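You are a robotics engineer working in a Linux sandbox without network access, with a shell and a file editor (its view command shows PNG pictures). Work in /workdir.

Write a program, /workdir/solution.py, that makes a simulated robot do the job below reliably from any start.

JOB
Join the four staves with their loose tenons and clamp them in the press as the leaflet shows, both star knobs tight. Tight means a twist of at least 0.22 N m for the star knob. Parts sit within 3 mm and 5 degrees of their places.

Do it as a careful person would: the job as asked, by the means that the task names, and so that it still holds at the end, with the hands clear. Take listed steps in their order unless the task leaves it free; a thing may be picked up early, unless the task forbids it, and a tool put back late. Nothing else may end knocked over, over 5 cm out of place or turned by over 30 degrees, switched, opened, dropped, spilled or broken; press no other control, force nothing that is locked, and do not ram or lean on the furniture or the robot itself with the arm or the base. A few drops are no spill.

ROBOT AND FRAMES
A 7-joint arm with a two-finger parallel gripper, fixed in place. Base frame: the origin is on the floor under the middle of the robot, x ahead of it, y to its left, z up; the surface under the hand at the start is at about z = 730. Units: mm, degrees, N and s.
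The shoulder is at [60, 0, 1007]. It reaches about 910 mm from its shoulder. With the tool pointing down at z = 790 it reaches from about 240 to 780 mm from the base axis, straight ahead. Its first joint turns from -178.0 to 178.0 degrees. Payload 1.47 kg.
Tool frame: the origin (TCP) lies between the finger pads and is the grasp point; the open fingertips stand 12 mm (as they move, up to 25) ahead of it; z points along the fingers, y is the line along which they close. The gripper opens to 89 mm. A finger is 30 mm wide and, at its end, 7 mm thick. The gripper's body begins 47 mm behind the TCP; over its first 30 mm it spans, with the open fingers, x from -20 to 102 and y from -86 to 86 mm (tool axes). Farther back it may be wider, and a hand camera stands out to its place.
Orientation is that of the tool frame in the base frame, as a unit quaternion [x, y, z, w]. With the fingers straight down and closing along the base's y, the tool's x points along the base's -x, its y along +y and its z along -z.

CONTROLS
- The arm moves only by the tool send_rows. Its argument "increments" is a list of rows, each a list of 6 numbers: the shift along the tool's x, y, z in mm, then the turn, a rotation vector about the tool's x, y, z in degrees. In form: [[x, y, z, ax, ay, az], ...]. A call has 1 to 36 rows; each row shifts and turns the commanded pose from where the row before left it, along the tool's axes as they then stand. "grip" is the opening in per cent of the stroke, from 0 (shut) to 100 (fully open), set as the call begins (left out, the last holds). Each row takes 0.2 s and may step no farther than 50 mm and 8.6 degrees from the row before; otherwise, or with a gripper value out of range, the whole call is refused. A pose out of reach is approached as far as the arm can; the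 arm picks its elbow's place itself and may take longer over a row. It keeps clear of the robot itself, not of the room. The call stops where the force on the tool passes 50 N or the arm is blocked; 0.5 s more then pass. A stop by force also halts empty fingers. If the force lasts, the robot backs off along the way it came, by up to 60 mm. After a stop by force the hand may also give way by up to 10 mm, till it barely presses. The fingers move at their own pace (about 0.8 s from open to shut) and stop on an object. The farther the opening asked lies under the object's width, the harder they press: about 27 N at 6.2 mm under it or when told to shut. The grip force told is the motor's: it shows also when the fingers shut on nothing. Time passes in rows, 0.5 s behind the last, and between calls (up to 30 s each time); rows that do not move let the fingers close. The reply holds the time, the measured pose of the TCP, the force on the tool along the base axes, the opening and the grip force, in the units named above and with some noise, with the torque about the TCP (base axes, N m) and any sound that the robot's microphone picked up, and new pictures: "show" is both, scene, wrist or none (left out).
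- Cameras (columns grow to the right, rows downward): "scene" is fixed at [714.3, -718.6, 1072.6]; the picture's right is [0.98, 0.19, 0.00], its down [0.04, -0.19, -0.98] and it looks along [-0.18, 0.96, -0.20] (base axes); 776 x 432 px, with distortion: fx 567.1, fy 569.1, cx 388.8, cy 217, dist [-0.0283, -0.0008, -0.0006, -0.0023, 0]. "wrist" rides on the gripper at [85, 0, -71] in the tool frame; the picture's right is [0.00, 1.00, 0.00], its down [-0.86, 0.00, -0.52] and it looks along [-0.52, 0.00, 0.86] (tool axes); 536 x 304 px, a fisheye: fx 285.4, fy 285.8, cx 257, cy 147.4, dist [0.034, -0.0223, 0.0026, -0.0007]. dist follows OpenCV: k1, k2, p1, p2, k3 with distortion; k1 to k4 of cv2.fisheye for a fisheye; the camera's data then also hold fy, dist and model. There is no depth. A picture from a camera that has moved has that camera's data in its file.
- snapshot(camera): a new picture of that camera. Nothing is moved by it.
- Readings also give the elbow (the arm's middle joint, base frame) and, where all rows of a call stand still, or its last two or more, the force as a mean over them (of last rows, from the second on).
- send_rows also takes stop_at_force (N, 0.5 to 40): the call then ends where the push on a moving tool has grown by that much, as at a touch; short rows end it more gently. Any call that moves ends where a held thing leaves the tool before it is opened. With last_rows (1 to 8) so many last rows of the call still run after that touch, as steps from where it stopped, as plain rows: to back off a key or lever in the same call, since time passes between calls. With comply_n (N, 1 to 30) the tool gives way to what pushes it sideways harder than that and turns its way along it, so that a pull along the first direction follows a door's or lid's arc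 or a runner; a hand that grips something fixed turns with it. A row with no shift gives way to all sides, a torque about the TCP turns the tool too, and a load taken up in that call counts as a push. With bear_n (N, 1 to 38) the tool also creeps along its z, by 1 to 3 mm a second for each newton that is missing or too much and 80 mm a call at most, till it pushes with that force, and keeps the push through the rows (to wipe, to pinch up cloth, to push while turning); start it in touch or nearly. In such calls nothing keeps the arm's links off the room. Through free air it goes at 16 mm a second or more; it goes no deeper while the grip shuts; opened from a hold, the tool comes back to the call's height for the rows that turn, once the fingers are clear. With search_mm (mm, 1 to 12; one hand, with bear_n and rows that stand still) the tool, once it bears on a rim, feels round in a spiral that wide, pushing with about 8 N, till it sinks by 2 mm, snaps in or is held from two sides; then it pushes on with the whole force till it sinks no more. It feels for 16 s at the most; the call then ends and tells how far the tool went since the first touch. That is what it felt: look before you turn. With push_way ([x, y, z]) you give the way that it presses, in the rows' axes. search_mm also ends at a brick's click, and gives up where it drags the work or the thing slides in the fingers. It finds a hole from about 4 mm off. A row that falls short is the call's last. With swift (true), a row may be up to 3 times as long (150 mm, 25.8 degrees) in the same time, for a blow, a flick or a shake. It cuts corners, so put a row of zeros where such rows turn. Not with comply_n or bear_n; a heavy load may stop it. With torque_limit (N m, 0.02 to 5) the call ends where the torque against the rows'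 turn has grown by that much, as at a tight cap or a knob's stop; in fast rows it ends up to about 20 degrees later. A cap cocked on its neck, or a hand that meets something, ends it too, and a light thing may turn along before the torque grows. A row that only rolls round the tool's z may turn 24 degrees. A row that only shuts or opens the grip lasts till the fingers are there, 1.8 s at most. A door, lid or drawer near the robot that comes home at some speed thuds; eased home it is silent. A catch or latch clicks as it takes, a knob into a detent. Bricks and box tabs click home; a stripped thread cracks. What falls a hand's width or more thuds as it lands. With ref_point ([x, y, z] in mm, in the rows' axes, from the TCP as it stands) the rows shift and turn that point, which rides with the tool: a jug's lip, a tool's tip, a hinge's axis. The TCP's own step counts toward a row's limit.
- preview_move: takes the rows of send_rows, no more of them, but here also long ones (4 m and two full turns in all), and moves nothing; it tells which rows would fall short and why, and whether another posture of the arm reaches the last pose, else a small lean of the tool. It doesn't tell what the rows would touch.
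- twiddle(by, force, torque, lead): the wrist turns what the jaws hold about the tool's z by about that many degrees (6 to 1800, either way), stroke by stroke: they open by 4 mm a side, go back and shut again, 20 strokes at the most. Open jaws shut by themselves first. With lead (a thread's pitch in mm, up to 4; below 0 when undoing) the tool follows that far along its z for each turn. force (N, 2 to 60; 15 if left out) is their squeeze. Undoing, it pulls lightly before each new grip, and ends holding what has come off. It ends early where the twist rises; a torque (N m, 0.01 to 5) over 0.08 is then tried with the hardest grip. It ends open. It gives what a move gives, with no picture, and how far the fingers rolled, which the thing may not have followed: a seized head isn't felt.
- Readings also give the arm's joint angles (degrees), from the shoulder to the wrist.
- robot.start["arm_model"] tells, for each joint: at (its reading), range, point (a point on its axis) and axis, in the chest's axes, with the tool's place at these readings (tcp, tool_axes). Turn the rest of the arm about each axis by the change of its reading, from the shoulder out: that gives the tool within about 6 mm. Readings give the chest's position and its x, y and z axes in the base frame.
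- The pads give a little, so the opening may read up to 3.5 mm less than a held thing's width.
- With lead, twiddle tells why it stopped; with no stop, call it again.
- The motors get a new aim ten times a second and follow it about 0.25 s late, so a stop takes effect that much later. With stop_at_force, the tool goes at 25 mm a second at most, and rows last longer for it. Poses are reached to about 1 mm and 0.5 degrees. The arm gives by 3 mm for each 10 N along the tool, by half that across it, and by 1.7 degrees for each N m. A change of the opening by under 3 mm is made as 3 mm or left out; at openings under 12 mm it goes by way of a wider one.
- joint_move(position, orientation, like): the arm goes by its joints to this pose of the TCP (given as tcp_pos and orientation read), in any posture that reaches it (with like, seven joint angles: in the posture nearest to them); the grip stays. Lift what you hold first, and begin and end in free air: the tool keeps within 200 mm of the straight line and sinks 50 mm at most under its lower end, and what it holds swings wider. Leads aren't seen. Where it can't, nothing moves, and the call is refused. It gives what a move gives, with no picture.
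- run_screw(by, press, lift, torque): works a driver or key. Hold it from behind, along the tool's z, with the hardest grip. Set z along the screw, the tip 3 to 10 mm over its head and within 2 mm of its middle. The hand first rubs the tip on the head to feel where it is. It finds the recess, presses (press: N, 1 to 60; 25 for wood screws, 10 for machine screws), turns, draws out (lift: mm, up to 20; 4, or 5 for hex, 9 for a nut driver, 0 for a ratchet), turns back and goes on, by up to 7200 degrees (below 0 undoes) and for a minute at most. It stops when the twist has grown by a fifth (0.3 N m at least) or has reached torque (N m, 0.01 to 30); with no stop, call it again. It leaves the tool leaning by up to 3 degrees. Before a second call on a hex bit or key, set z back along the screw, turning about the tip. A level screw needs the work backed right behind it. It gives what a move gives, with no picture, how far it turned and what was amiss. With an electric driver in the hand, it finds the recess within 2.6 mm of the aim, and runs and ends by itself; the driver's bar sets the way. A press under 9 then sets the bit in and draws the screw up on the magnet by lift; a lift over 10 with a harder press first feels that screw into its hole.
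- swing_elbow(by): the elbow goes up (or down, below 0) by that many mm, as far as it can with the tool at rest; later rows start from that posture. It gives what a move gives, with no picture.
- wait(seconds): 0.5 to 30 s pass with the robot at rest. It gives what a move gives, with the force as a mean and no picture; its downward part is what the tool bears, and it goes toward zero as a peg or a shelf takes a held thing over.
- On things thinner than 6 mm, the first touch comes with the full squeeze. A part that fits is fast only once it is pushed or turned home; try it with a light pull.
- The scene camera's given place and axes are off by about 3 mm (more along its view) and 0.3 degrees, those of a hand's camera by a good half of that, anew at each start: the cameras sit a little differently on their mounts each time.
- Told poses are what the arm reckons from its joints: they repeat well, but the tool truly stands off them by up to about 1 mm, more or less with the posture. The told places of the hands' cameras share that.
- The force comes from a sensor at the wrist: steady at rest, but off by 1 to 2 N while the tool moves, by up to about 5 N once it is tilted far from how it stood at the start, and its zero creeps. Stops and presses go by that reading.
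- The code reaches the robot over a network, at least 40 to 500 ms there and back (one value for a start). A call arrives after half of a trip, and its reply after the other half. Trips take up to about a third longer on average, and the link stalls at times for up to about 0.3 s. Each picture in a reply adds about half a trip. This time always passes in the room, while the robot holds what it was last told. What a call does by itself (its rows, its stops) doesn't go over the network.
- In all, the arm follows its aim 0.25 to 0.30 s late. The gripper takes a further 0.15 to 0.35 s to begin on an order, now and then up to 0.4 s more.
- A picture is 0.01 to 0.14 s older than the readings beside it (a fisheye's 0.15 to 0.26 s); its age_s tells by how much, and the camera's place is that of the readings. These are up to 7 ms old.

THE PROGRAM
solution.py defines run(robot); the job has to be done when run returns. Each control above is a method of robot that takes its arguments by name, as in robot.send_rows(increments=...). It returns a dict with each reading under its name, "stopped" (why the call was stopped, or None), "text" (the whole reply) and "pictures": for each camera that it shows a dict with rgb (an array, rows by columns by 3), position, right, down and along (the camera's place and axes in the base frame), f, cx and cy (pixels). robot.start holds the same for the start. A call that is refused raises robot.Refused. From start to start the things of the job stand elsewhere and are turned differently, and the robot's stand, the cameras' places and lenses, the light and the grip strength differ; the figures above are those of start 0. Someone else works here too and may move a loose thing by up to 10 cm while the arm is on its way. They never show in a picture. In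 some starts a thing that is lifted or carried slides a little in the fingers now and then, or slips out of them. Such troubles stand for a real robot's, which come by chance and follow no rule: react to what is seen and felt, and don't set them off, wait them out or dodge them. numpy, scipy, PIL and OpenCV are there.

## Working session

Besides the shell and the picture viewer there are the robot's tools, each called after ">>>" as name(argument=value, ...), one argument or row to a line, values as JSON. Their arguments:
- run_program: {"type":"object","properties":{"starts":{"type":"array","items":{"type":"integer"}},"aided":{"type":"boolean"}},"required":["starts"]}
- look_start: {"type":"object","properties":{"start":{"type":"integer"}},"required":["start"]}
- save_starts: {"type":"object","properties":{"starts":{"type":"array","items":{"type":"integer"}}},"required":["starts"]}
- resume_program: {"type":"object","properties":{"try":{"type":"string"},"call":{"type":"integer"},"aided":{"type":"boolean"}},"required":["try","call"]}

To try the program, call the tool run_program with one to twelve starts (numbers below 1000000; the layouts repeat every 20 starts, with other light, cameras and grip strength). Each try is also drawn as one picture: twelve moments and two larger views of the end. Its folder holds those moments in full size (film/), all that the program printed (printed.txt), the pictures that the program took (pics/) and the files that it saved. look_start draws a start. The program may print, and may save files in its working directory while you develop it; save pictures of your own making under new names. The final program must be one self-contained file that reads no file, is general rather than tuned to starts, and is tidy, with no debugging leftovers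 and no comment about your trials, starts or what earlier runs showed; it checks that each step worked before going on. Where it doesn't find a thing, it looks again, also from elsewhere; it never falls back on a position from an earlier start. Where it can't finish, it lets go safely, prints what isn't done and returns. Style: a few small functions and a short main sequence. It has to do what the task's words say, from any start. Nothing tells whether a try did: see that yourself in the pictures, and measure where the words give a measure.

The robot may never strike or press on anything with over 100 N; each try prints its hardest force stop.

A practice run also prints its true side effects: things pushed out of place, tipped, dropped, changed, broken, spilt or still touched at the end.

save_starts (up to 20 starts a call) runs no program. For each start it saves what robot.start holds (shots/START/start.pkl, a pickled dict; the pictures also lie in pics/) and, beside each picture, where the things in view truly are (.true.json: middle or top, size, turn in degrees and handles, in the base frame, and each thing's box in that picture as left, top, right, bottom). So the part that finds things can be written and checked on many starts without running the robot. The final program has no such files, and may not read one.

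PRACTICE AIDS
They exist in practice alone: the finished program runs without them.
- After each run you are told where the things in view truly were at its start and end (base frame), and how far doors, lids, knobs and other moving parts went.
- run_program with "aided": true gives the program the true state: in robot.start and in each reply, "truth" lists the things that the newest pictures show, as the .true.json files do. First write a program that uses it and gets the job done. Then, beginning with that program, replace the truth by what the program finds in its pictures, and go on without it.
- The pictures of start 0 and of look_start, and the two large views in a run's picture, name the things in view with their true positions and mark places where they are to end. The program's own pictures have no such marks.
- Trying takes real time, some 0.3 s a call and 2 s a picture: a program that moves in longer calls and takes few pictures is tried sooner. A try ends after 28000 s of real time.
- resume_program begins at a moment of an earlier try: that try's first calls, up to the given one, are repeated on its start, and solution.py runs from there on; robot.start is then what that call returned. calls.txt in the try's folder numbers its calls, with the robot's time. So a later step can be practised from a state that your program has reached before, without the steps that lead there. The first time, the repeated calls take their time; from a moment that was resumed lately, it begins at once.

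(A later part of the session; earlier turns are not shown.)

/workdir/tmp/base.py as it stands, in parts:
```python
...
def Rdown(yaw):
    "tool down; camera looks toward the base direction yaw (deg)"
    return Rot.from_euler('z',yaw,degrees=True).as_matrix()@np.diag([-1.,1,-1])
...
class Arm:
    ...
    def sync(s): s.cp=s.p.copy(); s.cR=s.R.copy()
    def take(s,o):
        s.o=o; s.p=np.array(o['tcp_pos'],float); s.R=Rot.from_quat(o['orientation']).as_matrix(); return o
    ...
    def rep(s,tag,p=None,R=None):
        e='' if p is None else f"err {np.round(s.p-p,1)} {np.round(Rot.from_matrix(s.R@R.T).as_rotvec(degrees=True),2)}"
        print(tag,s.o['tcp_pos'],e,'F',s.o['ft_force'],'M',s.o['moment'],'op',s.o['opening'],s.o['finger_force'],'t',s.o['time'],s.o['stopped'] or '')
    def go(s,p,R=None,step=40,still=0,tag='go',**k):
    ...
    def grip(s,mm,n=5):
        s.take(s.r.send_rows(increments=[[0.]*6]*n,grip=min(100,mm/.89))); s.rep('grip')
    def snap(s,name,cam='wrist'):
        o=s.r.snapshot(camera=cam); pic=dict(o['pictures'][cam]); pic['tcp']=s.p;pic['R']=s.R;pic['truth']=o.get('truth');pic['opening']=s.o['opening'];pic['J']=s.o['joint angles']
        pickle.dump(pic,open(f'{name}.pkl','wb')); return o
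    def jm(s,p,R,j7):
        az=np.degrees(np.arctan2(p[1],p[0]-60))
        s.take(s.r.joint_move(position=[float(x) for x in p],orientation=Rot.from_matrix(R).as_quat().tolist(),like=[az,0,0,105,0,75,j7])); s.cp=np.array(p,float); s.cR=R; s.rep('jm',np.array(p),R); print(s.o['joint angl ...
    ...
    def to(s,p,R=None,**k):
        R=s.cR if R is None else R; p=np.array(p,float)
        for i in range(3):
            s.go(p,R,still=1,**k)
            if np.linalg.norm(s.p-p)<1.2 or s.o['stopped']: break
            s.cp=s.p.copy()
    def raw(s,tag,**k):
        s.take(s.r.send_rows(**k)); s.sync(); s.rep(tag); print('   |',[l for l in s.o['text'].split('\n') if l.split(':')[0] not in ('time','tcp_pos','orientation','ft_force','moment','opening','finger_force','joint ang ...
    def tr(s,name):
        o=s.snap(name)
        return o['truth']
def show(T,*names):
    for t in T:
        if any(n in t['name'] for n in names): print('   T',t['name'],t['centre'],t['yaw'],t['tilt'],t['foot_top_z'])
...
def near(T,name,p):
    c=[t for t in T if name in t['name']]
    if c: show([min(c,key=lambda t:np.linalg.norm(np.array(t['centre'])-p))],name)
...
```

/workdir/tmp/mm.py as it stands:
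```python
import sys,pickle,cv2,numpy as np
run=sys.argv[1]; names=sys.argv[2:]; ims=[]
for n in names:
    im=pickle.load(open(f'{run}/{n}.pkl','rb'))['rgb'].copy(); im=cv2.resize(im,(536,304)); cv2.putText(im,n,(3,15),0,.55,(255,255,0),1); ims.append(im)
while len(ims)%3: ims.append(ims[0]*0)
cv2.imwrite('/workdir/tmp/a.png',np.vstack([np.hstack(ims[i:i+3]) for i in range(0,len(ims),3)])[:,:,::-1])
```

```bash
cd /workdir; R=$(ls -d runs/* | tail -1); echo $R; grep -v ' 10[0-9][0-9]\.[0-9]\] err' $R/printed.txt | sed 's/stopped in row.*//' | cut -c1-170
```

```text
runs/007_start12
go [516.7, -403.9, 799.9] err [ 0.7  1.1 -0.1] [-0.08 -0.08  0.08] F [0.2, 0.3, -0.3] M [-0.03, 0.01, -0.02] op 19.6 0.0 t 50.8 
go [516.0, -405.3, 800.3] err [ 0.  -0.3  0.3] [-0.08 -0.08  0.08] F [0.0, 0.2, -0.7] M [-0.02, 0.0, -0.01] op 19.6 0.1 t 52.0 
go [515.9, -405.8, 785.8] err [-0.1 -0.8 -0.2] [-0.08 -0.08  0.08] F [-0.3, 0.0, -0.1] M [0.01, -0.05, -0.01] op 19.6 0.1 t 53.3 
grip [516.0, -405.7, 785.9]  F [-0.1, 0.1, -0.2] M [0.0, -0.05, 0.0] op 6.0 21.2 t 54.8 
go [516.2, -405.2, 810.5] err [ 0.2 -0.2  0.5] [-0.08 -0.08  0.08] F [-0.1, -0.1, 0.0] M [0.03, -0.02, -0.01] op 6.0 21.0 t 56.3 
go [504.7, -180.8, 857.4] err [-0.3 -0.8  0.4] [ 0.   -0.16  0.08] F [-0.2, -0.3, -0.1] M [0.06, -0.03, -0.01] op 6.0 21.5 t 62.1 
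   T loose tenon [504.0, -180.0, 832.0] -90.0 0 [817.0, 847.0]
down [505.2, -180.1, 837.8]  F [-0.2, 0.2, 0.0] M [-0.04, -0.07, -0.01] op 6.0 21.2 t 65.9 
   | ["
bear [505.8, -180.4, 837.8]  F [-5.2, 3.7, 15.6] M [-0.04, 0.12, -0.04] op 6.0 20.7 t 68.3 
   | ['mean force: [-5.02, 2.98, 14.32]']
grip [505.7, -180.3, 837.7]  F [-0.2, 0.1, -0.5] M [-0.01, -0.03, -0.01] op 20.0 0.0 t 70.8 
go [504.0, -180.5, 864.0] err [-1.  -0.5 -8. ] [0. 0. 0.] F [-0.3, -0.1, -0.6] M [0.03, -0.05, -0.01] op 20.0 0.1 t 72.1 
go [505.5, -179.5, 872.2] err [0.5 0.5 0.2] [0. 0. 0.] F [0.2, 0.0, -0.6] M [0.01, 0.02, -0.01] op 20.0 0.1 t 73.4 
   T loose tenon [505.0, -180.0, 812.0] -90.0 0 [797.0, 827.0]
go [515.6, -355.0, 799.9] err [-0.4  0.  -0.1] [-0.08  0.08 -0.  ] F [-0.6, -0.5, -0.1] M [0.07, -0.09, -0.01] op 20.0 0.1 t 85.5 
go [515.4, -354.7, 785.6] err [-0.6  0.3 -0.4] [-0.08  0.08 -0.  ] F [-0.7, 0.4, -0.3] M [-0.06, -0.11, -0.01] op 20.0 0.0 t 86.7 
grip [515.6, -354.4, 785.7]  F [-0.9, 0.5, -0.4] M [-0.07, -0.14, -0.01] op 6.0 21.2 t 88.2 
go [515.5, -354.6, 809.9] err [-0.5  0.4 -0.1] [-0.    0.16  0.16] F [-0.2, -0.3, -0.8] M [0.05, -0.03, -0.02] op 6.0 21.5 t 89.7 
go [505.9, -39.6, 857.0] err [-0.1  0.4  0. ] [-0.    0.16 -0.  ] F [-0.2, -0.1, 0.0] M [0.03, -0.04, -0.01] op 6.0 20.7 t 96.1 
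   T loose tenon [505.0, -40.0, 832.0] -90.0 0 [817.0, 847.0]
down [506.6, -39.7, 837.6]  F [0.0, -0.3, 0.5] M [0.0, 0.03, -0.01] op 6.0 21.3 t 99.8 
   | ["
bear [507.1, -39.5, 837.6]  F [-6.5, 1.7, 15.8] M [0.03, 0.21, -0.02] op 6.0 21.0 t 102.3 
   | ['mean force: [-6.17, 1.67, 14.99]']
grip [507.0, -39.4, 837.6]  F [0.2, -0.2, -0.1] M [0.04, 0.02, -0.02] op 20.0 0.1 t 104.3 
go [503.8, -40.3, 866.4] err [-1.2 -0.3 -5.6] [ 0.08 -0.24 -0.  ] F [0.0, 0.2, -0.6] M [-0.03, -0.01, -0.02] op 20.0 0.2 t 105.5 
go [505.5, -40.0, 872.3] err [0.5 0.  0.3] [ 0.08 -0.24 -0.  ] F [0.0, 0.0, -0.5] M [0.0, 0.0, -0.02] op 20.0 0.0 t 106.8 
   T loose tenon [505.0, -40.0, 812.0] -90.0 0 [797.0, 827.0]
go [328.9, 178.3, 821.4] err [0.9 0.3 7.4] [-0.02 -0.25 -0.11] F [0.4, -0.1, -0.6] M [0.02, 0.05, -0.01] op 36.0 0.2 t 122.4 
go [328.7, 178.0, 819.8] err [0.7 0.  5.8] [ 0.19 -0.12 -0.11] F [-0.3, -0.1, -0.1] M [0.01, -0.04, -0.01] op 36.0 0.1 t 123.5 
go [328.8, 177.9, 819.9] err [ 0.8 -0.1  5.9] [ 0.23 -0.28 -0.11] F [-0.2, 0.2, -0.3] M [-0.02, -0.03, -0.01] op 36.0 0.0 t 124.5 
go [328.8, 177.9, 819.9] err [ 0.8 -0.1 40.9] [ 0.23 -0.28 -0.11] F [-0.2, 0.2, -0.5] M [-0.03, -0.03, -0.01] op 36.0 0.1 t 125.6 
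go [328.8, 177.9, 819.9] err [ 0.8 -0.1 40.9] [ 0.23 -0.28 -0.11] F [-0.3, 0.0, -0.3] M [0.01, -0.05, -0.01] op 36.0 0.0 t 126.7 
go [328.8, 177.9, 819.9] err [ 0.8 -0.1 40.9] [ 0.23 -0.28 -0.11] F [-0.2, 0.0, -0.1] M [0.0, -0.03, -0.01] op 36.0 0.0 t 127.8 
grip [328.8, 177.9, 819.9]  F [-0.1, 0.0, -0.3] M [0.0, -0.01, -0.01] op 0.0 17.6 t 129.5 
go [505.9, -109.2, 870.9] err [ 0.9  0.8 -0.1] [ 0.08 -0.24  0.16] F [0.0, -0.1, -0.5] M [0.01, 0.0, -0.01] op 0.0 17.7 t 137.4 
go [505.1, -110.1, 871.3] err [ 0.1 -0.1  0.3] [ 0.   -0.32  0.16] F [0.3, -0.4, -0.4] M [0.06, 0.04, -0.01] op 0.0 17.7 t 138.7 
   T maple stave [328.0, 178.0, 757.0] -64.0 0 [740.0, 774.0]
down [504.9, -110.4, 845.1]  F [-0.2, -0.1, -0.4] M [0.01, -0.03, -0.02] op 0.0 18.1 t 142.7 
   | []
bear [505.5, -110.2, 837.0]  F [-7.4, 5.4, 25.0] M [0.12, 0.18, -0.03] op 0.0 15.8 t 145.2 
   | ['mean force: [-5.53, 4.14, 17.99]']
grip [505.5, -110.2, 836.5]  F [-0.4, -0.4, -0.4] M [0.05, -0.05, -0.01] op 30.0 0.1 t 147.3 
go [504.7, -109.9, 883.5] err [ -0.3   0.1 -12.5] [-0.16  0.16 -0.4 ] F [0.0, 0.1, -0.2] M [0.0, 0.0, -0.01] op 30.0 0.1 t 148.8 
go [505.5, -109.8, 895.2] err [ 0.5  0.2 -0.8] [-0.    0.16 -0.32] F [0.2, -0.2, -0.2] M [0.04, 0.02, -0.01] op 30.0 0.0 t 150.1 
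   T maple stave [328.0, 178.0, 757.0] -64.0 0 [740.0, 774.0]
   T panel press [505.0, -110.0, 854.0] -90.0 0 [740.0, 967.0]
go [516.1, -453.9, 800.3] err [0.1 1.1 0.3] [-0.    0.16 -0.16] F [0.1, 0.0, -0.1] M [0.0, 0.02, -0.01] op 20.0 0.1 t 160.3 
go [516.3, -454.6, 786.5] err [0.3 0.4 0.5] [ 0.08  0.08 -0.32] F [0.0, 0.3, -0.6] M [-0.04, 0.0, -0.01] op 20.0 0.0 t 161.7 
grip [516.3, -454.5, 786.6]  F [-0.1, 0.2, -0.6] M [-0.03, -0.01, -0.01] op 6.0 21.2 t 163.1 
go [515.8, -454.0, 810.4] err [-0.2  1.   0.4] [ 0.08  0.08 -0.16] F [0.5, -0.2, -0.8] M [0.03, 0.07, -0.01] op 6.0 21.5 t 164.6 
go [504.2, -152.8, 890.9] err [-0.8  0.2 -0.1] [ 0.08  0.08 -0.32] F [-0.4, -0.5, 0.0] M [0.08, -0.06, -0.01] op 6.0 21.3 t 171.9 
   T loose tenon [504.0, -154.0, 865.0] -90.0 0 [850.0, 880.0]
down [504.8, -153.1, 864.7]  F [-0.3, -0.5, 0.2] M [0.08, -0.04, -0.01] op 6.0 21.3 t 175.9 
   | []
bear [505.6, -153.8, 852.2]  F [-2.5, 3.1, 14.8] M [0.05, 0.13, -0.01] op 6.0 21.8 t 178.3 
   | ['mean force: [-1.73, 2.06, 10.46]']
grip [505.5, -153.9, 852.2]  F [0.1, -0.1, -0.7] M [0.02, 0.01, -0.01] op 20.0 0.1 t 180.4 
go [504.0, -154.3, 898.5] err [-1.   0.7 -7.5] [ 0.24  0.4  -0.  ] F [-0.3, -0.2, -0.8] M [0.04, -0.04, -0.01] op 20.0 0.0 t 182.1 
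go [505.5, -155.3, 905.5] err [ 0.5 -0.3 -0.5] [ 0.24  0.4  -0.  ] F [-0.1, 0.0, -0.6] M [-0.01, 0.0, -0.01] op 20.0 0.1 t 183.4 
   T loose tenon [505.0, -154.0, 827.0] -90.0 0 [812.0, 842.0]
```

```bash
cd /workdir; grep -n '' runs/007_start12/calls.txt | sed -n 52,60p
cat tmp/base.py > solution.py; cat >> solution.py <<'E'
def run(robot):
    a=Arm(robot)
    print(a.o['text'])
    print(robot.preview_move(increments=[[0,0,40,0,0,0]])['text'])
    a.take(robot.send_rows(increments=[[0,0,20,0,0,0]])); print(a.o['text'])
    a.sync(); a.go([328,178,1000]); print(a.o['joint angles'])
    a.jm([328,178,1000],Rdown(-64),-80)
    def pv(p,R):
        rv=Rot.from_matrix(a.cR.T@R).as_rotvec(degrees=True)
        t=robot.preview_move(increments=[[*map(float,a.cR.T@(np.array([p[0],p[1],1000])-a.cp)),*map(float,rv)],[*map(float,R.T@np.array([0,0,p[2]-1000.])),0,0,0]])['text']; print(p,t)
    pv([328,178,779],Rdown(-64))
    for p in ([256,236,780],[277,89,765],[226,-85,765],[277,-3,757],[273,30,757],[244,213,765],[268,-219,765],[350,-110,765],[291,121,765],[400,0,757]):
        for y in (-90,-180): pv(p,Rdown(y))
E
```

```text
52:52 105.5 s send_rows
53:53 106.8 s send_rows
54:54 107.2 s snapshot
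55:55 108.9 s send_rows
56:56 112.2 s send_rows
57:57 115.7 s send_rows
58:58 118.7 s send_rows
59:59 120.5 s send_rows
60:60 122.4 s send_rows
```

>>> resume_program(
  try="runs/007_start12",
  call=60,
)

```text
start 12: the program ran to its end; ended at 138 s after 25 calls; force stops 0; side effects: none; picture: runs/008_start12/film.png
truly, at the start (base frame, mm): walnut stave middle [490.0, 195.0, 761.0], turned -90.0 degrees; loose tenon middle [516.0, -355.0, 760.0], turned -90.0 degrees; loose tenon middle [516.0, -405.0, 760.0], turned -90.0 degrees; maple stave middle [328.0, 178.0, 757.0], turned -64.0 degrees; loose tenon middle [516.0, -455.0, 760.0], turned -90.0 degrees; loose tenon middle [564.0, -355.0, 760.0], turned -90.0 degrees; cherry stave middle [579.0, 267.0, 758.0], turned 88.0 degrees; loose tenon middle [564.0, -405.0, 760.0], turned -90.0 degrees; loose tenon middle [564.0, -455.0, 760.0], turned -90.0 degrees; beech stave middle [415.0, 195.0, 759.0], turned -90.0 degrees; clamp bar middle [350.0, -110.0, 751.0], turned -90.0 degrees; nylon spacer middle [572.0, -515.0, 745.0], turned 41.0 degrees; nylon spacer middle [690.0, -325.0, 735.0], turned 26.0 degrees; star knob middle [292.0, -247.0, 752.0], turned 45.0 degrees; star knob middle [452.0, -399.0, 752.0], turned -46.0 degrees
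truly, at the end (base frame, mm): walnut stave middle [505.0, -110.0, 791.0], turned -90.0 degrees; loose tenon middle [505.0, -40.0, 812.0], turned -90.0 degrees; loose tenon middle [505.0, -180.0, 812.0], turned -90.0 degrees; maple stave middle [328.0, 178.0, 757.0], turned -64.0 degrees; loose tenon middle [516.0, -455.0, 760.0], turned -90.0 degrees; loose tenon middle [563.0, -355.0, 760.0], turned -90.0 degrees; cherry stave middle [579.0, 267.0, 758.0], turned 88.0 degrees; loose tenon middle [564.0, -405.0, 760.0], turned -90.0 degrees; loose tenon middle [564.0, -455.0, 760.0], turned -90.0 degrees; beech stave middle [415.0, 195.0, 759.0], turned -90.0 degrees; clamp bar middle [350.0, -110.0, 751.0], turned -90.0 degrees; nylon spacer middle [572.0, -515.0, 745.0], turned 41.0 degrees; nylon spacer middle [690.0, -325.0, 735.0], turned 26.0 degrees; star knob middle [292.0, -247.0, 752.0], turned 45.0 degrees; star knob middle [452.0, -399.0, 752.0], turned -46.0 degrees; striped board parts board middle [455.0, -110.0, 735.0], turned -90.0 degrees
time: 122.4
tcp_pos: [328.8, 178.4, 821.3]
orientation: [0.531, 0.848, 0.001, 0.002]
ft_force: [0.4, -0.1, -0.6]
moment: [0.02, 0.05, -0.01]
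opening: 36.0
finger_force: 0.1
joint angles: [122.0, 117.4, -107.4, 149.8, 90.3, 121.9, -139.4]
elbow: [-39.0, 253.0, 885.9]
out of reach, approached as far as the arm can: row 5 (row 5: the arm would meet the robot's body; short by 8.0 mm and 0.0 degrees)
joints allow a turn about the tool's z of: [310.0, -30.0]
chest position: [0.1, 0.1, 1007.1]
chest axes: [[1.0, 0.0, 0.0], [0.0, 1.0, 0.0], [0.0, 0.0, 1.0]]
would fall short: row 1 (row 1: the arm would meet the robot's body; short by 38.0 mm and 0.0 degrees; another posture of the arm reaches the last pose)
time: 123.8
tcp_pos: [328.8, 178.3, 819.3]
orientation: [0.531, 0.848, 0.003, 0.001]
ft_force: [0.0, -0.2, -0.1]
moment: [0.03, 0.0, -0.01]
opening: 36.0
finger_force: 0.1
joint angles: [122.2, 117.4, -106.9, 150.0, 90.7, 121.7, -139.3]
elbow: [-39.9, 253.1, 886.0]
out of reach, approached as far as the arm can: row 1 (row 1: the arm would meet the robot's body; short by 18.0 mm and 0.0 degrees)
joints allow a turn about the tool's z of: [90.0, -30.0]
chest position: [0.1, 0.1, 1007.1]
chest axes: [[1.0, 0.0, 0.0], [0.0, 1.0, 0.0], [0.0, 0.0, 1.0]]
go [328.7, 178.4, 1000.2] err [0.7 0.4 0.2] [0. 0. 0.] F [-0.2, 0.0, -0.7] M [0.0, -0.03, -0.01] op 36.0 0.0 t 125.8 
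[112.8, 89.6, -131.8, 132.2, 59.0, 119.2, -143.6]
jm [328.7, 178.2, 1000.2] err [0.7 0.2 0.2] [-0.26  0.02 -0.17] F [-0.1, 0.0, -0.5] M [0.0, -0.01, -0.01] op 36.0 0.1 t 129.6 
[64.6, -33.9, -25.3, 138.9, -14.6, 73.1, -68.3]
[328, 178, 779] every row is in reach
[256, 236, 780] every row is in reach
[256, 236, 780] every row is in reach
[277, 89, 765] every row is in reach
[277, 89, 765] every row is in reach
[226, -85, 765] every row is in reach
[226, -85, 765] every row is in reach
[277, -3, 757] every row is in reach
[277, -3, 757] every row is in reach
[273, 30, 757] every row is in reach
[273, 30, 757] every row is in reach
[244, 213, 765] every row is in reach
[244, 213, 765] every row is in reach
[268, -219, 765] every row is in reach
[268, -219, 765] every row is in reach
[350, -110, 765] every row is in reach
[350, -110, 765] every row is in reach
[291, 121, 765] every row is in reach
[291, 121, 765] every row is in reach
[400, 0, 757] every row is in reach
[400, 0, 757] every row is in reach
```

```bash
cd /workdir; R=$(ls -d runs/* | tail -1); echo $R; cut -c1-260 $R/printed.txt
```

```text
runs/008_start12
time: 122.4
tcp_pos: [328.8, 178.4, 821.3]
orientation: [0.531, 0.848, 0.001, 0.002]
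ft_force: [0.4, -0.1, -0.6]
moment: [0.02, 0.05, -0.01]
opening: 36.0
finger_force: 0.1
joint angles: [122.0, 117.4, -107.4, 149.8, 90.3, 121.9, -139.4]
elbow: [-39.0, 253.0, 885.9]
out of reach, approached as far as the arm can: row 5 (row 5: the arm would meet the robot's body; short by 8.0 mm and 0.0 degrees)
joints allow a turn about the tool's z of: [310.0, -30.0]
chest position: [0.1, 0.1, 1007.1]
chest axes: [[1.0, 0.0, 0.0], [0.0, 1.0, 0.0], [0.0, 0.0, 1.0]]
would fall short: row 1 (row 1: the arm would meet the robot's body; short by 38.0 mm and 0.0 degrees; another posture of the arm reaches the last pose)
time: 123.8
tcp_pos: [328.8, 178.3, 819.3]
orientation: [0.531, 0.848, 0.003, 0.001]
ft_force: [0.0, -0.2, -0.1]
moment: [0.03, 0.0, -0.01]
opening: 36.0
finger_force: 0.1
joint angles: [122.2, 117.4, -106.9, 150.0, 90.7, 121.7, -139.3]
elbow: [-39.9, 253.1, 886.0]
out of reach, approached as far as the arm can: row 1 (row 1: the arm would meet the robot's body; short by 18.0 mm and 0.0 degrees)
joints allow a turn about the tool's z of: [90.0, -30.0]
chest position: [0.1, 0.1, 1007.1]
chest axes: [[1.0, 0.0, 0.0], [0.0, 1.0, 0.0], [0.0, 0.0, 1.0]]
go [328.7, 178.4, 1000.2] err [0.7 0.4 0.2] [0. 0. 0.] F [-0.2, 0.0, -0.7] M [0.0, -0.03, -0.01] op 36.0 0.0 t 125.8 
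[112.8, 89.6, -131.8, 132.2, 59.0, 119.2, -143.6]
jm [328.7, 178.2, 1000.2] err [0.7 0.2 0.2] [-0.26  0.02 -0.17] F [-0.1, 0.0, -0.5] M [0.0, -0.01, -0.01] op 36.0 0.1 t 129.6 
[64.6, -33.9, -25.3, 138.9, -14.6, 73.1, -68.3]
[328, 178, 779] every row is in reach
[256, 236, 780] every row is in reach
[256, 236, 780] every row is in reach
[277, 89, 765] every row is in reach
[277, 89, 765] every row is in reach
[226, -85, 765] every row is in reach
[226, -85, 765] every row is in reach
[277, -3, 757] every row is in reach
[277, -3, 757] every row is in reach
[273, 30, 757] every row is in reach
[273, 30, 757] every row is in reach
[244, 213, 765] every row is in reach
[244, 213, 765] every row is in reach
[268, -219, 765] every row is in reach
[268, -219, 765] every row is in reach
[350, -110, 765] every row is in reach
[350, -110, 765] every row is in reach
[291, 121, 765] every row is in reach
[291, 121, 765] every row is in reach
[400, 0, 757] every row is in reach
[400, 0, 757] every row is in reach
```

```bash
cd /workdir
cat >> tmp/base.py <<'E'
class Chain:
    def __init__(s,start):
        m=start['arm_model']; c=np.array(start['chest position'])
        s.at=np.array(m['at']); s.point=np.array(m['point'])+c; s.axis=np.array(m['axis']); s.tcp=np.array(m['tcp'])+c; s.R=np.array(m['tool_axes']).T; s.range=np.array(m['range'])
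    def fk(s,q):
        R=np.eye(3);t=np.zeros(3);P=[];A=[]
        for T,p,a in zip(Rot.from_rotvec(s.axis*(q-s.at)[:,None],degrees=True).as_matrix(),s.point,s.axis):
            P.append(R@p+t);A.append(R@a); t=t+R@(p-T@p); R=R@T
        return R@s.tcp+t,R@s.R,np.array(P),np.array(A)
    def ik(s,p,R):
        az=np.degrees(np.arctan2(p[1],p[0]-60)); look=np.degrees(np.arctan2(-R[1,0],-R[0,0]))
        q=np.array([az,10,0,100,0,60,(az-look)%360-180]); free=[0,1,3,4,5,6]
        for i in range(40):
            t,Q,P,A=s.fk(q); e=np.r_[p-t,200*Rot.from_matrix(R@Q.T).as_rotvec()]
            if np.linalg.norm(e)<.05: return q
            J=np.c_[np.cross(A,t-P),200*A][free].T
            d=np.degrees(np.linalg.solve(J.T@J+25*np.eye(6),J.T@e)); q[free]+=d*min(1,15/np.abs(d).max())
def jm(s,p,R,j7=None):
    if not hasattr(s,'ch'): s.ch=Chain(s.r.start)
    p=np.array(p,float); q=s.ch.ik(p,R)
    s.take(s.r.joint_move(position=p.tolist(),orientation=Rot.from_matrix(R).as_quat().tolist(),like=q.tolist())); s.cp=p; s.cR=R; s.rep('jm',p,R); print('   J',s.o['joint angles'],np.round(q,1))
Arm.jm=jm
def seat(a,zexp,tag):
    a.raw('down',increments=[[0,0,4,0,0,0]]*int((a.p[2]-zexp+8)/4),stop_at_force=8)
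    if a.p[2]>zexp+3: a.raw('search',increments=Z*3,bear_n=12,search_mm=3)
    if a.p[2]>zexp+3: a.snap(tag+'f'); raise SystemError('no')
def tenon(a,tx,ty,my,top,off,tag):
    yaw=-90 if my<-110 else -270
    a.jm([tx,ty,1020],Rdown(90)); a.to([tx,ty,800],step=50,grip=22); a.to([tx,ty,786]); a.grip(0,1)
    a.go([tx,ty,1020],step=50)
    p=np.array([505+off[0],my+off[1],1030]); a.jm(p,Rdown(yaw))
    p[2]=top+45; a.to(p,step=50); seat(a,top+26,tag)
    a.grip(20,1); a.go([505,my,1030],step=50); near(a.tr(tag+'b'),'tenon',np.array([505,my,top]))
def stave(a,x,y,yaw,h,top,tag,name,off=(0,0),dz=20):
    a.jm([x,y,1040],Rdown(yaw)); a.to([x,y,740+h+40],step=50,grip=55 if h==22 else 40); a.to([x,y,740+h+5]); a.grip(0,1); a.snap(tag+'0')
    a.go([x,y,1040],step=50); a.jm([505,-110,1040],Rdown(-90)); a.to([505+off[0],-110+off[1],top+h+5+dz],step=50); show(a.tr(tag+'a'),name)
    seat(a,top+h+5,tag)
    a.grip(50,1); a.go([505,-110,1030],Rdown(-90),step=50); show(a.tr(tag+'b'),name,'press')
E
cat tmp/base.py > solution.py; cat >> solution.py <<'E'
def run(robot):
    print(robot.start.keys())
    a=Arm(robot)
    stave(a,328,178,-64,34,812,'m','maple')
    tenon(a,516,-455,-155,846,(0,2),'t3')
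    tenon(a,564,-355,-65,846,(2,0),'t4')
    stave(a,579,267,-92,36,846,'c','cherry',(1.5,0))
    tenon(a,564,-405,-190,882,(0,0),'t5')
    tenon(a,564,-455,-30,882,(0,0),'t6')
    stave(a,415,195,-90,38,882,'e','beech',(0,2))
    stave(a,350,-110,-90,22,920,'b','bar',(0,0),52)
E
```

```text
(no output)
```

>>> resume_program(
  try="runs/007_start12",
  call=55,
  aided=true,
)

```text
start 12: the program crashed; ended at 237 s after 63 calls; force stops 0; side effects: none; picture: runs/009_start12/film.png
truly, at the start (base frame, mm): walnut stave middle [490.0, 195.0, 761.0], turned -90.0 degrees; loose tenon middle [516.0, -355.0, 760.0], turned -90.0 degrees; loose tenon middle [516.0, -405.0, 760.0], turned -90.0 degrees; maple stave middle [328.0, 178.0, 757.0], turned -64.0 degrees; loose tenon middle [516.0, -455.0, 760.0], turned -90.0 degrees; loose tenon middle [564.0, -355.0, 760.0], turned -90.0 degrees; cherry stave middle [579.0, 267.0, 758.0], turned 88.0 degrees; loose tenon middle [564.0, -405.0, 760.0], turned -90.0 degrees; loose tenon middle [564.0, -455.0, 760.0], turned -90.0 degrees; beech stave middle [415.0, 195.0, 759.0], turned -90.0 degrees; clamp bar middle [350.0, -110.0, 751.0], turned -90.0 degrees; nylon spacer middle [572.0, -515.0, 745.0], turned 41.0 degrees; nylon spacer middle [690.0, -325.0, 735.0], turned 26.0 degrees; star knob middle [292.0, -247.0, 752.0], turned 45.0 degrees; star knob middle [452.0, -399.0, 752.0], turned -46.0 degrees
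truly, at the end (base frame, mm): walnut stave middle [505.0, -109.0, 791.0], turned -90.0 degrees; maple stave middle [505.0, -110.0, 829.0], turned -90.0 degrees; cherry stave middle [505.0, -110.0, 864.0], turned 90.0 degrees; loose tenon middle [505.0, -190.0, 882.0], turned 90.0 degrees; loose tenon middle [563.0, -454.0, 760.0], turned -90.0 degrees; beech stave middle [415.0, 195.0, 759.0], turned -90.0 degrees; clamp bar middle [350.0, -110.0, 751.0], turned -90.0 degrees; nylon spacer middle [572.0, -515.0, 745.0], turned 41.0 degrees; nylon spacer middle [690.0, -325.0, 735.0], turned 26.0 degrees; star knob middle [292.0, -247.0, 752.0], turned 45.0 degrees; star knob middle [452.0, -399.0, 752.0], turned -46.0 degrees; panel press middle [505.0, -110.0, 854.0], turned -90.0 degrees; striped board parts board middle [455.0, -110.0, 735.0], turned -90.0 degrees; tenon block middle [539.0, -404.0, 749.0], turned -90.0 degrees; striped board leaflet middle [747.0, 109.0, 863.0], turned -90.0 degrees
  52.9  -0.   88.   51.2]
go [564.4, -405.1, 799.1] err [ 0.4 -0.1 -0.9] [ 0.24  0.08 -0.16] F [-0.2, 0.2, -0.2] M [-0.03, -0.05, -0.02] op 19.2 0.0 t 219.5 
go [564.2, -405.1, 786.3] err [ 0.2 -0.1  0.3] [ 0.24  0.08 -0.16] F [0.2, -0.2, -0.5] M [0.04, 0.02, -0.02] op 19.2 0.1 t 220.8 
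grip [564.1, -405.1, 786.2]  F [0.0, 0.0, -0.6] M [0.01, 0.0, -0.02] op 6.0 21.5 t 222.5 
go [563.5, -404.5, 1019.6] err [-0.5  0.5 -0.4] [ 0.32  0.16 -0.16] F [-0.1, -0.1, -1.1] M [0.01, -0.02, -0.01] op 6.0 21.4 t 224.3 
jm [505.0, -190.2, 1030.3] err [ 0.  -0.2  0.3] [-0.08 -0.24 -0.16] F [0.1, -0.2, -0.6] M [0.04, 0.0, -0.01] op 6.0 21.2 t 228.6 
   J [-27.2, 0.8, 4.1, 105.6, -0.1, 73.4, -112.9] [ -23.1    0.9    0.   105.5    0.    73.6 -113.1]
go [505.5, -190.0, 927.0] err [0.5 0.  0. ] [-0.08 -0.24 -0.32] F [0.3, -0.1, 0.2] M [0.03, 0.05, -0.01] op 6.0 21.2 t 230.2 
down [506.0, -190.2, 909.0]  F [-0.1, 0.1, -0.5] M [0.01, 0.0, -0.01] op 6.0 21.2 t 232.8 stopped in row 6: the force on the tool changed by as much as was asked; the commanded pose now lies on the row's line, as far along as the tool got
   | ["stopped in row 6: the force on the tool changed by as much as was asked; the commanded pose now lies on the row's line, as far along as the tool got"]
grip [505.3, -189.6, 909.0]  F [0.0, -0.3, -0.8] M [0.05, 0.0, -0.01] op 20.0 0.0 t 234.5 
go [504.2, -190.2, 1030.4] err [-0.8 -0.2  0.4] [ 0.   -0.   -0.16] F [0.1, -0.3, -0.8] M [0.04, 0.01, -0.01] op 20.0 0.0 t 236.0 
   T loose tenon [505.0, -190.0, 882.0] 90.0 0 [867.0, 897.0]
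Traceback (most recent call last):
  File "solution.py", line 136, in run
    tenon(a,564,-455,-30,882,(0,0),'t6')
    ~~~~~^^^^^^^^^^^^^^^^^^^^^^^^^^^^^^^
  File "solution.py", line 118, in tenon
    a.jm([tx,ty,1020],Rdown(90)); a.to([tx,ty,800],step=50,grip=22); a.to([tx,ty,786]); a.grip(0,1)
    ~~~~^^^^^^^^^^^^^^^^^^^^^^^^
  File "solution.py", line 110, in jm
    s.take(s.r.joint_move(position=p.tolist(),orientation=Rot.from_matrix(R).as_quat().tolist(),like=q.tolist())); s.cp=p; s.cR=R; s.rep('jm',p,R); print('   J',s.o['joint angles'],np.round(q,1))
                                                                                                     ^^^^^^^^
AttributeError: 'NoneType' object has no attribute 'tolist'
```

```bash
cd /workdir; R=$(ls -d runs/* | tail -1); echo $R; grep -v '^go' $R/printed.txt | grep -v '^grip' | sed 's/stopped in row.*//; s/ M \[[^]]*\]//' | cut -c1-150
```

```text
runs/009_start12
dict_keys(['stopped', 'text', 'time', 'tcp_pos', 'orientation', 'ft_force', 'moment', 'opening', 'finger_force', 'joint angles', 'elbow', "joints allo
jm [327.9, 177.8, 1040.0] err [-0.1 -0.2  0. ] [-0.06 -0.1   0.15] F [0.3, -0.3, -0.4] op 20.0 0.1 t 112.9 
   J [33.8, -31.1, -0.1, 133.6, -0.2, 77.4, -82.3] [ 33.6 -30.9   0.  133.5   0.   77.5 -82.4]
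jm [505.0, -108.4, 1040.0] err [0.  1.6 0. ] [-0.    0.16  0.08] F [-0.2, 0.2, -1.3] op 18.0 22.2 t 123.4 
   J [-11.3, -4.0, -2.3, 109.4, -0.2, 74.8, -103.7] [ -13.9   -4.1    0.   109.5    0.    74.6 -103.9]
   T maple stave [504.0, -109.0, 850.0] -90.0 0 [832.0, 867.0]
down [505.5, -109.3, 851.2]  F [-0.3, -0.1, 0.1] op 18.0 21.8 t 131.8 
   | ["
   T maple stave [504.0, -109.0, 829.0] -90.0 0 [812.0, 846.0]
   T panel press [505.0, -110.0, 854.0] -90.0 0 [740.0, 967.0]
jm [516.0, -455.1, 1020.1] err [ 0.  -0.1  0.1] [ 0.16 -0.   -0.08] F [0.0, -0.1, -0.8] op 49.6 0.1 t 139.7 
   J [-43.5, 38.5, -2.8, 53.9, 1.9, 87.8, 44.3] [-44.9  38.2   0.   54.3  -0.   87.4  45.1]
jm [504.6, -152.5, 1029.3] err [-0.4  0.5 -0.7] [ 0.08  0.08 -0.  ] F [-0.2, 0.2, -1.3] op 6.0 21.3 t 150.7 
   J [-22.3, -1.6, 3.2, 108.5, 0.1, 73.2, -109.1] [ -19.    -1.6    0.   108.4    0.    73.2 -109. ]
down [505.5, -153.1, 873.1]  F [0.0, 0.1, 0.1] op 6.0 21.6 t 154.8 
   | ["
   T loose tenon [504.0, -153.0, 846.0] 90.0 0 [831.0, 861.0]
jm [564.4, -355.2, 1020.3] err [ 0.4 -0.2  0.3] [ 0.32  0.16 -0.16] F [0.0, -0.1, -0.3] op 20.0 0.0 t 162.8 
   J [-33.0, 30.0, -3.3, 67.4, 1.8, 82.8, 54.0] [-35.2  29.7   0.   68.   -0.   82.3  54.8]
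jm [507.6, -65.2, 1029.5] err [ 0.6 -0.2 -0.5] [ 0.08  0.08 -0.  ] F [-0.3, 0.0, -0.2] op 6.0 21.3 t 173.1 
   J [-13.4, -5.1, 4.8, 112.2, 0.6, 72.9, 81.3] [ -8.3  -5.2   0.  112.4   0.   72.9  81.7]
down [507.8, -65.4, 887.0]  F [-0.2, -0.1, -0.5] op 6.0 21.1 t 176.5 
   | ["
search [504.7, -62.8, 871.7]  F [0.7, -0.7, 0.4] op 6.0 21.2 t 185.4 
   | ['mean force: [0.13, -0.09, 6.89]', 'the tool went since the first touch: [-3.9, 2.5, -15.2]', '
   T loose tenon [504.0, -63.0, 846.0] -90.0 0 [831.0, 861.0]
jm [579.4, 266.9, 1040.0] err [ 0.4 -0.1  0. ] [0.   0.   0.06] F [0.3, 0.1, -0.3] op 20.0 0.1 t 193.0 
   J [26.4, 21.9, 1.0, 76.4, -0.4, 81.7, -60.7] [ 27.2  21.8   0.   76.6   0.   81.7 -60.8]
jm [504.6, -110.3, 1039.3] err [-0.4 -0.3 -0.7] [-0.08  0.24 -0.  ] F [-0.3, 0.6, -1.6] op 18.0 21.7 t 203.1 
   J [-13.8, -4.0, 0.0, 109.4, -0.1, 74.7, -103.8] [ -13.9   -4.1    0.   109.5    0.    74.6 -103.9]
   T cherry stave [505.0, -109.0, 884.0] 90.0 0 [866.0, 902.0]
down [506.6, -110.1, 887.1]  F [-0.1, -0.1, 0.1] op 18.0 21.8 t 209.7 
   | ["
   T cherry stave [505.0, -109.0, 864.0] 90.0 0 [846.0, 882.0]
   T panel press [505.0, -110.0, 854.0] -90.0 0 [740.0, 967.0]
jm [563.9, -405.2, 1020.0] err [-0.1 -0.2  0. ] [ 0.16  0.16 -0.16] F [0.2, -0.1, -0.7] op 50.4 0.0 t 217.5 
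   J [-37.7, 39.5, -2.2, 52.2, 1.5, 88.5, 50.7] [-38.8  39.1   0.   52.9  -0.   88.   51.2]
jm [505.0, -190.2, 1030.3] err [ 0.  -0.2  0.3] [-0.08 -0.24 -0.16] F [0.1, -0.2, -0.6] op 6.0 21.2 t 228.6 
   J [-27.2, 0.8, 4.1, 105.6, -0.1, 73.4, -112.9] [ -23.1    0.9    0.   105.5    0.    73.6 -113.1]
down [506.0, -190.2, 909.0]  F [-0.1, 0.1, -0.5] op 6.0 21.2 t 232.8 
   | ["
   T loose tenon [505.0, -190.0, 882.0] 90.0 0 [867.0, 897.0]
Traceback (most recent call last):
  File "solution.py", line 136, in run
    tenon(a,564,-455,-30,882,(0,0),'t6')
    ~~~~~^^^^^^^^^^^^^^^^^^^^^^^^^^^^^^^
  File "solution.py", line 118, in tenon
    a.jm([tx,ty,1020],Rdown(90)); a.to([tx,ty,800],step=50,grip=22); a.to([tx,ty,786]); a.grip(0,1)
    ~~~~^^^^^^^^^^^^^^^^^^^^^^^^
  File "solution.py", line 110, in jm
    s.take(s.r.joint_move(position=p.tolist(),orientation=Rot.from_matrix(R).as_quat().tolist(),like=q.tolist())); s.cp=p; s.cR=R; s.rep('jm',p,R); pr
                                                                                                     ^^^^^^^^
AttributeError: 'NoneType' object has no attribute 'tolist'
```

```bash
cd /workdir; tail -1 runs/009_start12/calls.txt
sed -i 's/a.jm(\[tx,ty,1020\],Rdown(90))/a.jm([tx-25,ty+20,1020],Rdown(90))/; s/    a.go(\[tx,ty,1020\],step=50)/    a.go([tx,ty,850],step=50); a.go([tx-25,ty+20,1020],step=50)/' tmp/base.py
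cat >> tmp/base.py <<'E'
def extra(a):
    print('   |',[l for l in a.o['text'].split('\n') if l.split(':')[0] not in ('time','tcp_pos','orientation','ft_force','moment','opening','finger_force','joint angles','elbow','chest position','chest axes')])
def ring(a,hover,x,y,z,yaw,op,ry,zr,tag):
    a.jm(hover,Rdown(yaw)); a.to([x,y,z+30],step=50,grip=op); a.snap(tag+'0'); a.to([x,y,z]); a.grip(0,1); a.go([x,y,z+50]); a.snap(tag+'1'); a.go(hover,step=50)
    a.jm([505,ry,1040],Rdown(-90 if ry<-110 else 90)); a.to([505,ry,zr]); show(a.tr(tag+'2'),'spacer','knob')
E
cat tmp/base.py > solution.py; cat >> solution.py <<'E'
def run(robot):
    a=Arm(robot)
    tenon(a,564,-455,-30,882,(0,0),'t6')
    stave(a,415,195,-90,38,882,'e','beech',(0,1.5))
    stave(a,350,-110,-90,22,920,'b','bar',(0,0),52)
    ring(a,[520,-450,1020],572,-515,767,-135,45,-250,1000,'s')
    seat(a,969,'s'); a.grip(40,1); a.go([505,-250,1040]); show(a.tr('s3'),'spacer')
    ring(a,[650,-300,1000],690,-325,757,-120,45,30,1000,'u')
    seat(a,969,'u'); a.grip(40,1); a.go([505,30,1040]); show(a.tr('u3'),'spacer')
    ring(a,[452,-399,1020],452,-399,775,-46-60,65,-250,1008,'k')
    a.raw('down',increments=[[0,0,3,0,0,0]]*10,stop_at_force=5); show(a.tr('k3'),'knob')
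E
```

```text
118 236.4 s snapshot
```

>>> resume_program(
  try="runs/009_start12",
  call=118,
  aided=true,
)

```text
start 12: the program crashed; ended at 381 s after 74 calls; force stops 0; side effects: press base is still touched; picture: runs/010_start12/film.png
truly, at the start (base frame, mm): walnut stave middle [490.0, 195.0, 761.0], turned -90.0 degrees; loose tenon middle [516.0, -355.0, 760.0], turned -90.0 degrees; loose tenon middle [516.0, -405.0, 760.0], turned -90.0 degrees; maple stave middle [328.0, 178.0, 757.0], turned -64.0 degrees; loose tenon middle [516.0, -455.0, 760.0], turned -90.0 degrees; loose tenon middle [564.0, -355.0, 760.0], turned -90.0 degrees; cherry stave middle [579.0, 267.0, 758.0], turned 88.0 degrees; loose tenon middle [564.0, -405.0, 760.0], turned -90.0 degrees; loose tenon middle [564.0, -455.0, 760.0], turned -90.0 degrees; beech stave middle [415.0, 195.0, 759.0], turned -90.0 degrees; clamp bar middle [350.0, -110.0, 751.0], turned -90.0 degrees; nylon spacer middle [572.0, -515.0, 745.0], turned 41.0 degrees; nylon spacer middle [690.0, -325.0, 735.0], turned 26.0 degrees; star knob middle [292.0, -247.0, 752.0], turned 45.0 degrees; star knob middle [452.0, -399.0, 752.0], turned -46.0 degrees
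truly, at the end (base frame, mm): walnut stave middle [505.0, -109.0, 791.0], turned -90.0 degrees; maple stave middle [505.0, -109.0, 829.0], turned -90.0 degrees; loose tenon middle [505.0, -154.0, 846.0], turned 90.0 degrees; loose tenon middle [504.0, -64.0, 846.0], turned -90.0 degrees; cherry stave middle [582.0, 266.0, 758.0], turned 87.0 degrees; loose tenon middle [652.0, -132.0, 733.0], turned 107.0 degrees; loose tenon middle [568.0, -38.0, 743.0], turned -101.0 degrees; beech stave middle [353.0, -121.0, 759.0], turned -91.0 degrees; clamp bar middle [319.0, -104.0, 751.0], turned -90.0 degrees; nylon spacer middle [505.0, -248.0, 794.0], turned 104.0 degrees; nylon spacer middle [689.0, -326.0, 735.0], turned 26.0 degrees; star knob middle [277.0, -250.0, 744.0], turned 37.0 degrees; star knob middle [452.0, -399.0, 752.0], turned -46.0 degrees; panel press middle [505.0, -110.0, 854.0], turned -90.0 degrees; striped board parts board middle [455.0, -110.0, 735.0], turned -90.0 degrees; striped board leaflet middle [747.0, 109.0, 863.0], turned -90.0 degrees
 -87.7] [-27.   43.8   0.   48.4  -0.   87.8 -87. ]
go [689.6, -324.8, 787.0] err [-0.4  0.2  0. ] [-0.1  -0.06  0.1 ] F [-0.2, 0.0, -0.6] M [0.0, -0.03, -0.01] op 40.4 0.1 t 347.1 
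go [689.7, -324.5, 756.9] err [-0.3  0.5 -0.1] [-0.1  -0.06  0.1 ] F [-0.2, 0.4, -0.8] M [-0.04, -0.03, -0.01] op 40.4 0.1 t 349.1 
grip [689.6, -324.5, 756.6]  F [0.0, 0.2, -1.0] M [-0.01, 0.0, 0.0] op 22.8 21.8 t 350.7 
go [689.6, -324.5, 806.4] err [-0.4  0.5 -0.6] [-0.16  0.04  0.1 ] F [0.0, -0.1, -0.9] M [0.02, 0.02, -0.01] op 0.0 16.5 t 352.1 stopped in row 2: the held thing left the tool; the commanded pose is now the measured one
go [649.6, -300.3, 998.6] err [-0.4 -0.3 -1.4] [0.1  0.06 0.16] F [0.2, -0.2, -1.8] M [0.03, 0.02, -0.01] op 0.0 16.8 t 354.2 
jm [504.6, 30.6, 1039.9] err [-0.4  0.6 -0.1] [-0.08 -0.08  0.  ] F [0.4, 0.2, -0.9] M [-0.02, 0.06, 0.0] op 0.0 16.7 t 358.8 
   J [1.0, -6.6, 2.8, 112.2, 0.2, 74.3, 93.8] [  3.8  -6.5   0.  112.    0.   74.4  93.8]
go [504.8, 30.1, 999.5] err [-0.2  0.1 -0.5] [-0.08 -0.08  0.  ] F [0.2, 0.1, -0.7] M [-0.01, 0.03, 0.0] op 0.0 16.5 t 360.2 
   T nylon spacer [505.0, -248.0, 794.0] 104.0 0 [789.0, 799.0]
   T nylon spacer [689.0, -326.0, 735.0] 26.0 0 [730.0, 740.0]
   T star knob [277.0, -250.0, 744.0] 37.0 45 [717.0, 772.0]
   T star knob [452.0, -399.0, 752.0] -46.0 0 [740.0, 763.0]
down [505.7, 30.2, 992.1]  F [0.3, 0.2, 0.2] M [-0.02, 0.05, -0.01] op 0.0 16.1 t 362.6 stopped in row 5: the force on the tool changed by as much as was asked; the commanded pose now lies on the row's line, as far along as the tool got
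   | ["stopped in row 5: the force on the tool changed by as much as was asked; the commanded pose now lies on the row's line, as far along as the tool got"]
search [506.1, 30.4, 992.2]  F [-2.9, 1.6, 6.5] M [0.09, 0.1, -0.02] op 0.0 16.6 t 380.0 
   | ['mean force: [-3.32, 1.41, 7.65]', 'the tool went since the first touch: [0.7, 0.3, 0.0]']
Traceback (most recent call last):
  File "solution.py", line 141, in run
    seat(a,969,'u'); a.grip(40,1); a.go([505,30,1040]); show(a.tr('u3'),'spacer')
    ~~~~^^^^^^^^^^^
  File "solution.py", line 115, in seat
    if a.p[2]>zexp+3: a.snap(tag+'f'); raise SystemError('no')
                                       ^^^^^^^^^^^^^^^^^^^^^^^
SystemError: no
```

```bash
cd /workdir; R=$(ls -d runs/* | tail -1); echo $R; grep -v '^go' $R/printed.txt | grep -v '^jm'| grep -v '^   J' | sed 's/stopped in row.*//; s/ M \[[^]]*\]//' | cut -c1-150; tail -1 $R/calls.txt; python3 tmp/mm.py $R e0 ea ba s0 s1 s2 s3 u1 u2 k0 k1 k2 k3
```

```text
runs/010_start12
grip [564.5, -455.2, 786.2]  F [-0.2, -0.2, -0.2] op 6.0 21.1 t 245.7 
down [505.3, -29.8, 903.3]  F [-0.4, -0.1, -0.3] op 6.0 21.7 t 256.3 
   | []
grip [505.2, -29.8, 903.3]  F [-0.2, 0.0, -0.2] op 20.0 0.1 t 257.8 
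   T loose tenon [505.0, -29.0, 861.0] -90.0 0 [846.0, 876.0]
grip [415.0, 194.7, 783.3]  F [0.1, 0.3, -0.3] op 18.0 21.8 t 268.7 
   T beech stave [505.0, -108.0, 918.0] -90.0 0 [898.0, 937.0]
down [505.5, -108.9, 922.5]  F [0.2, -0.3, 1.5] op 18.0 21.7 t 279.7 
   | []
grip [505.0, -108.5, 921.1]  F [0.4, -0.1, -0.8] op 50.4 0.1 t 281.4 
   T beech stave [383.0, -126.0, 760.0] -90.0 50 [740.0, 779.0]
   T panel press [505.0, -110.0, 854.0] -90.0 0 [740.0, 967.0]
grip [347.3, -108.9, 765.1]  F [-2.0, 0.4, 7.0] op 48.0 13.8 t 293.1 
   T clamp bar [319.0, -104.0, 751.0] -90.0 0 [740.0, 762.0]
down [505.1, -109.9, 942.7]  F [-0.2, 0.3, -0.6] op 0.0 17.8 t 302.5 
   | []
grip [505.2, -109.9, 943.2]  F [-0.2, 0.0, -0.6] op 50.0 0.1 t 304.5 
   T clamp bar [319.0, -104.0, 751.0] -90.0 0 [740.0, 762.0]
   T panel press [505.0, -110.0, 854.0] -90.0 0 [740.0, 967.0]
grip [570.8, -513.5, 766.8]  F [0.8, 0.1, -0.4] op 22.8 21.8 t 319.5 
   T nylon spacer [505.0, -250.0, 979.0] 88.0 0 [974.0, 984.0]
   T nylon spacer [690.0, -325.0, 735.0] 26.0 0 [730.0, 740.0]
   T star knob [277.0, -250.0, 744.0] 37.0 45 [717.0, 772.0]
   T star knob [452.0, -399.0, 752.0] -46.0 0 [740.0, 763.0]
down [506.3, -250.8, 993.1]  F [-0.1, 0.1, -0.3] op 22.8 21.7 t 330.2 
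   | ["
search [505.8, -248.4, 921.1]  F [-0.7, 1.0, 0.6] op 22.8 21.3 t 338.5 
   | ['mean force: [-0.3, -0.13, 4.03]', 'the tool went since the first touch: [-0.2, 2.4, -72.0]', '
grip [505.8, -248.4, 921.1]  F [0.1, 0.5, -0.3] op 40.4 0.1 t 340.2 
   T nylon spacer [505.0, -248.0, 794.0] 104.0 0 [789.0, 799.0]
   T nylon spacer [690.0, -325.0, 735.0] 26.0 0 [730.0, 740.0]
grip [689.6, -324.5, 756.6]  F [0.0, 0.2, -1.0] op 22.8 21.8 t 350.7 
   T nylon spacer [505.0, -248.0, 794.0] 104.0 0 [789.0, 799.0]
   T nylon spacer [689.0, -326.0, 735.0] 26.0 0 [730.0, 740.0]
   T star knob [277.0, -250.0, 744.0] 37.0 45 [717.0, 772.0]
   T star knob [452.0, -399.0, 752.0] -46.0 0 [740.0, 763.0]
down [505.7, 30.2, 992.1]  F [0.3, 0.2, 0.2] op 0.0 16.1 t 362.6 
   | ["
search [506.1, 30.4, 992.2]  F [-2.9, 1.6, 6.5] op 0.0 16.6 t 380.0 
   | ['mean force: [-3.32, 1.41, 7.65]', 'the tool went since the first touch: [0.7, 0.3, 0.0]']
Traceback (most recent call last):
  File "solution.py", line 141, in run
    seat(a,969,'u'); a.grip(40,1); a.go([505,30,1040]); show(a.tr('u3'),'spacer')
    ~~~~^^^^^^^^^^^
  File "solution.py", line 115, in seat
    if a.p[2]>zexp+3: a.snap(tag+'f'); raise SystemError('no')
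                                       ^^^^^^^^^^^^^^^^^^^^^^^
SystemError: no
192 380.4 s snapshotTraceback (most recent call last):
  File "/workdir/tmp/mm.py", line 4, in <module>
    im=pickle.load(open(f'{run}/{n}.pkl','rb'))['rgb'].copy(); im=cv2.resize(im,(536,304)); cv2.putText(im,n,(3,15),0,.55,(255,255,0),1); ims.append(im)
                   ~~~~^^^^^^^^^^^^^^^^^^^^^^^
FileNotFoundError: [Errno 2] No such file or directory: 'runs/010_start12/k0.pkl'
```

```bash
cd /workdir
R=runs/010_start12; ls $R/pics | grep png | tr '\n' ' '; python3 tmp/mm.py $R e0 ea s0 s1 s2 u0 u1 u2 t6b
```

```text
151_wrist.png 165_wrist.png 170_wrist.png 175_wrist.png 179_wrist.png 187_wrist.png 191_wrist.png 196_wrist.png 201_wrist.png 208_wrist.png 212_wrist.png 218_wrist.png 221_wrist.png 225_wrist.png 230_wrist.png 234_wrist.png 
```

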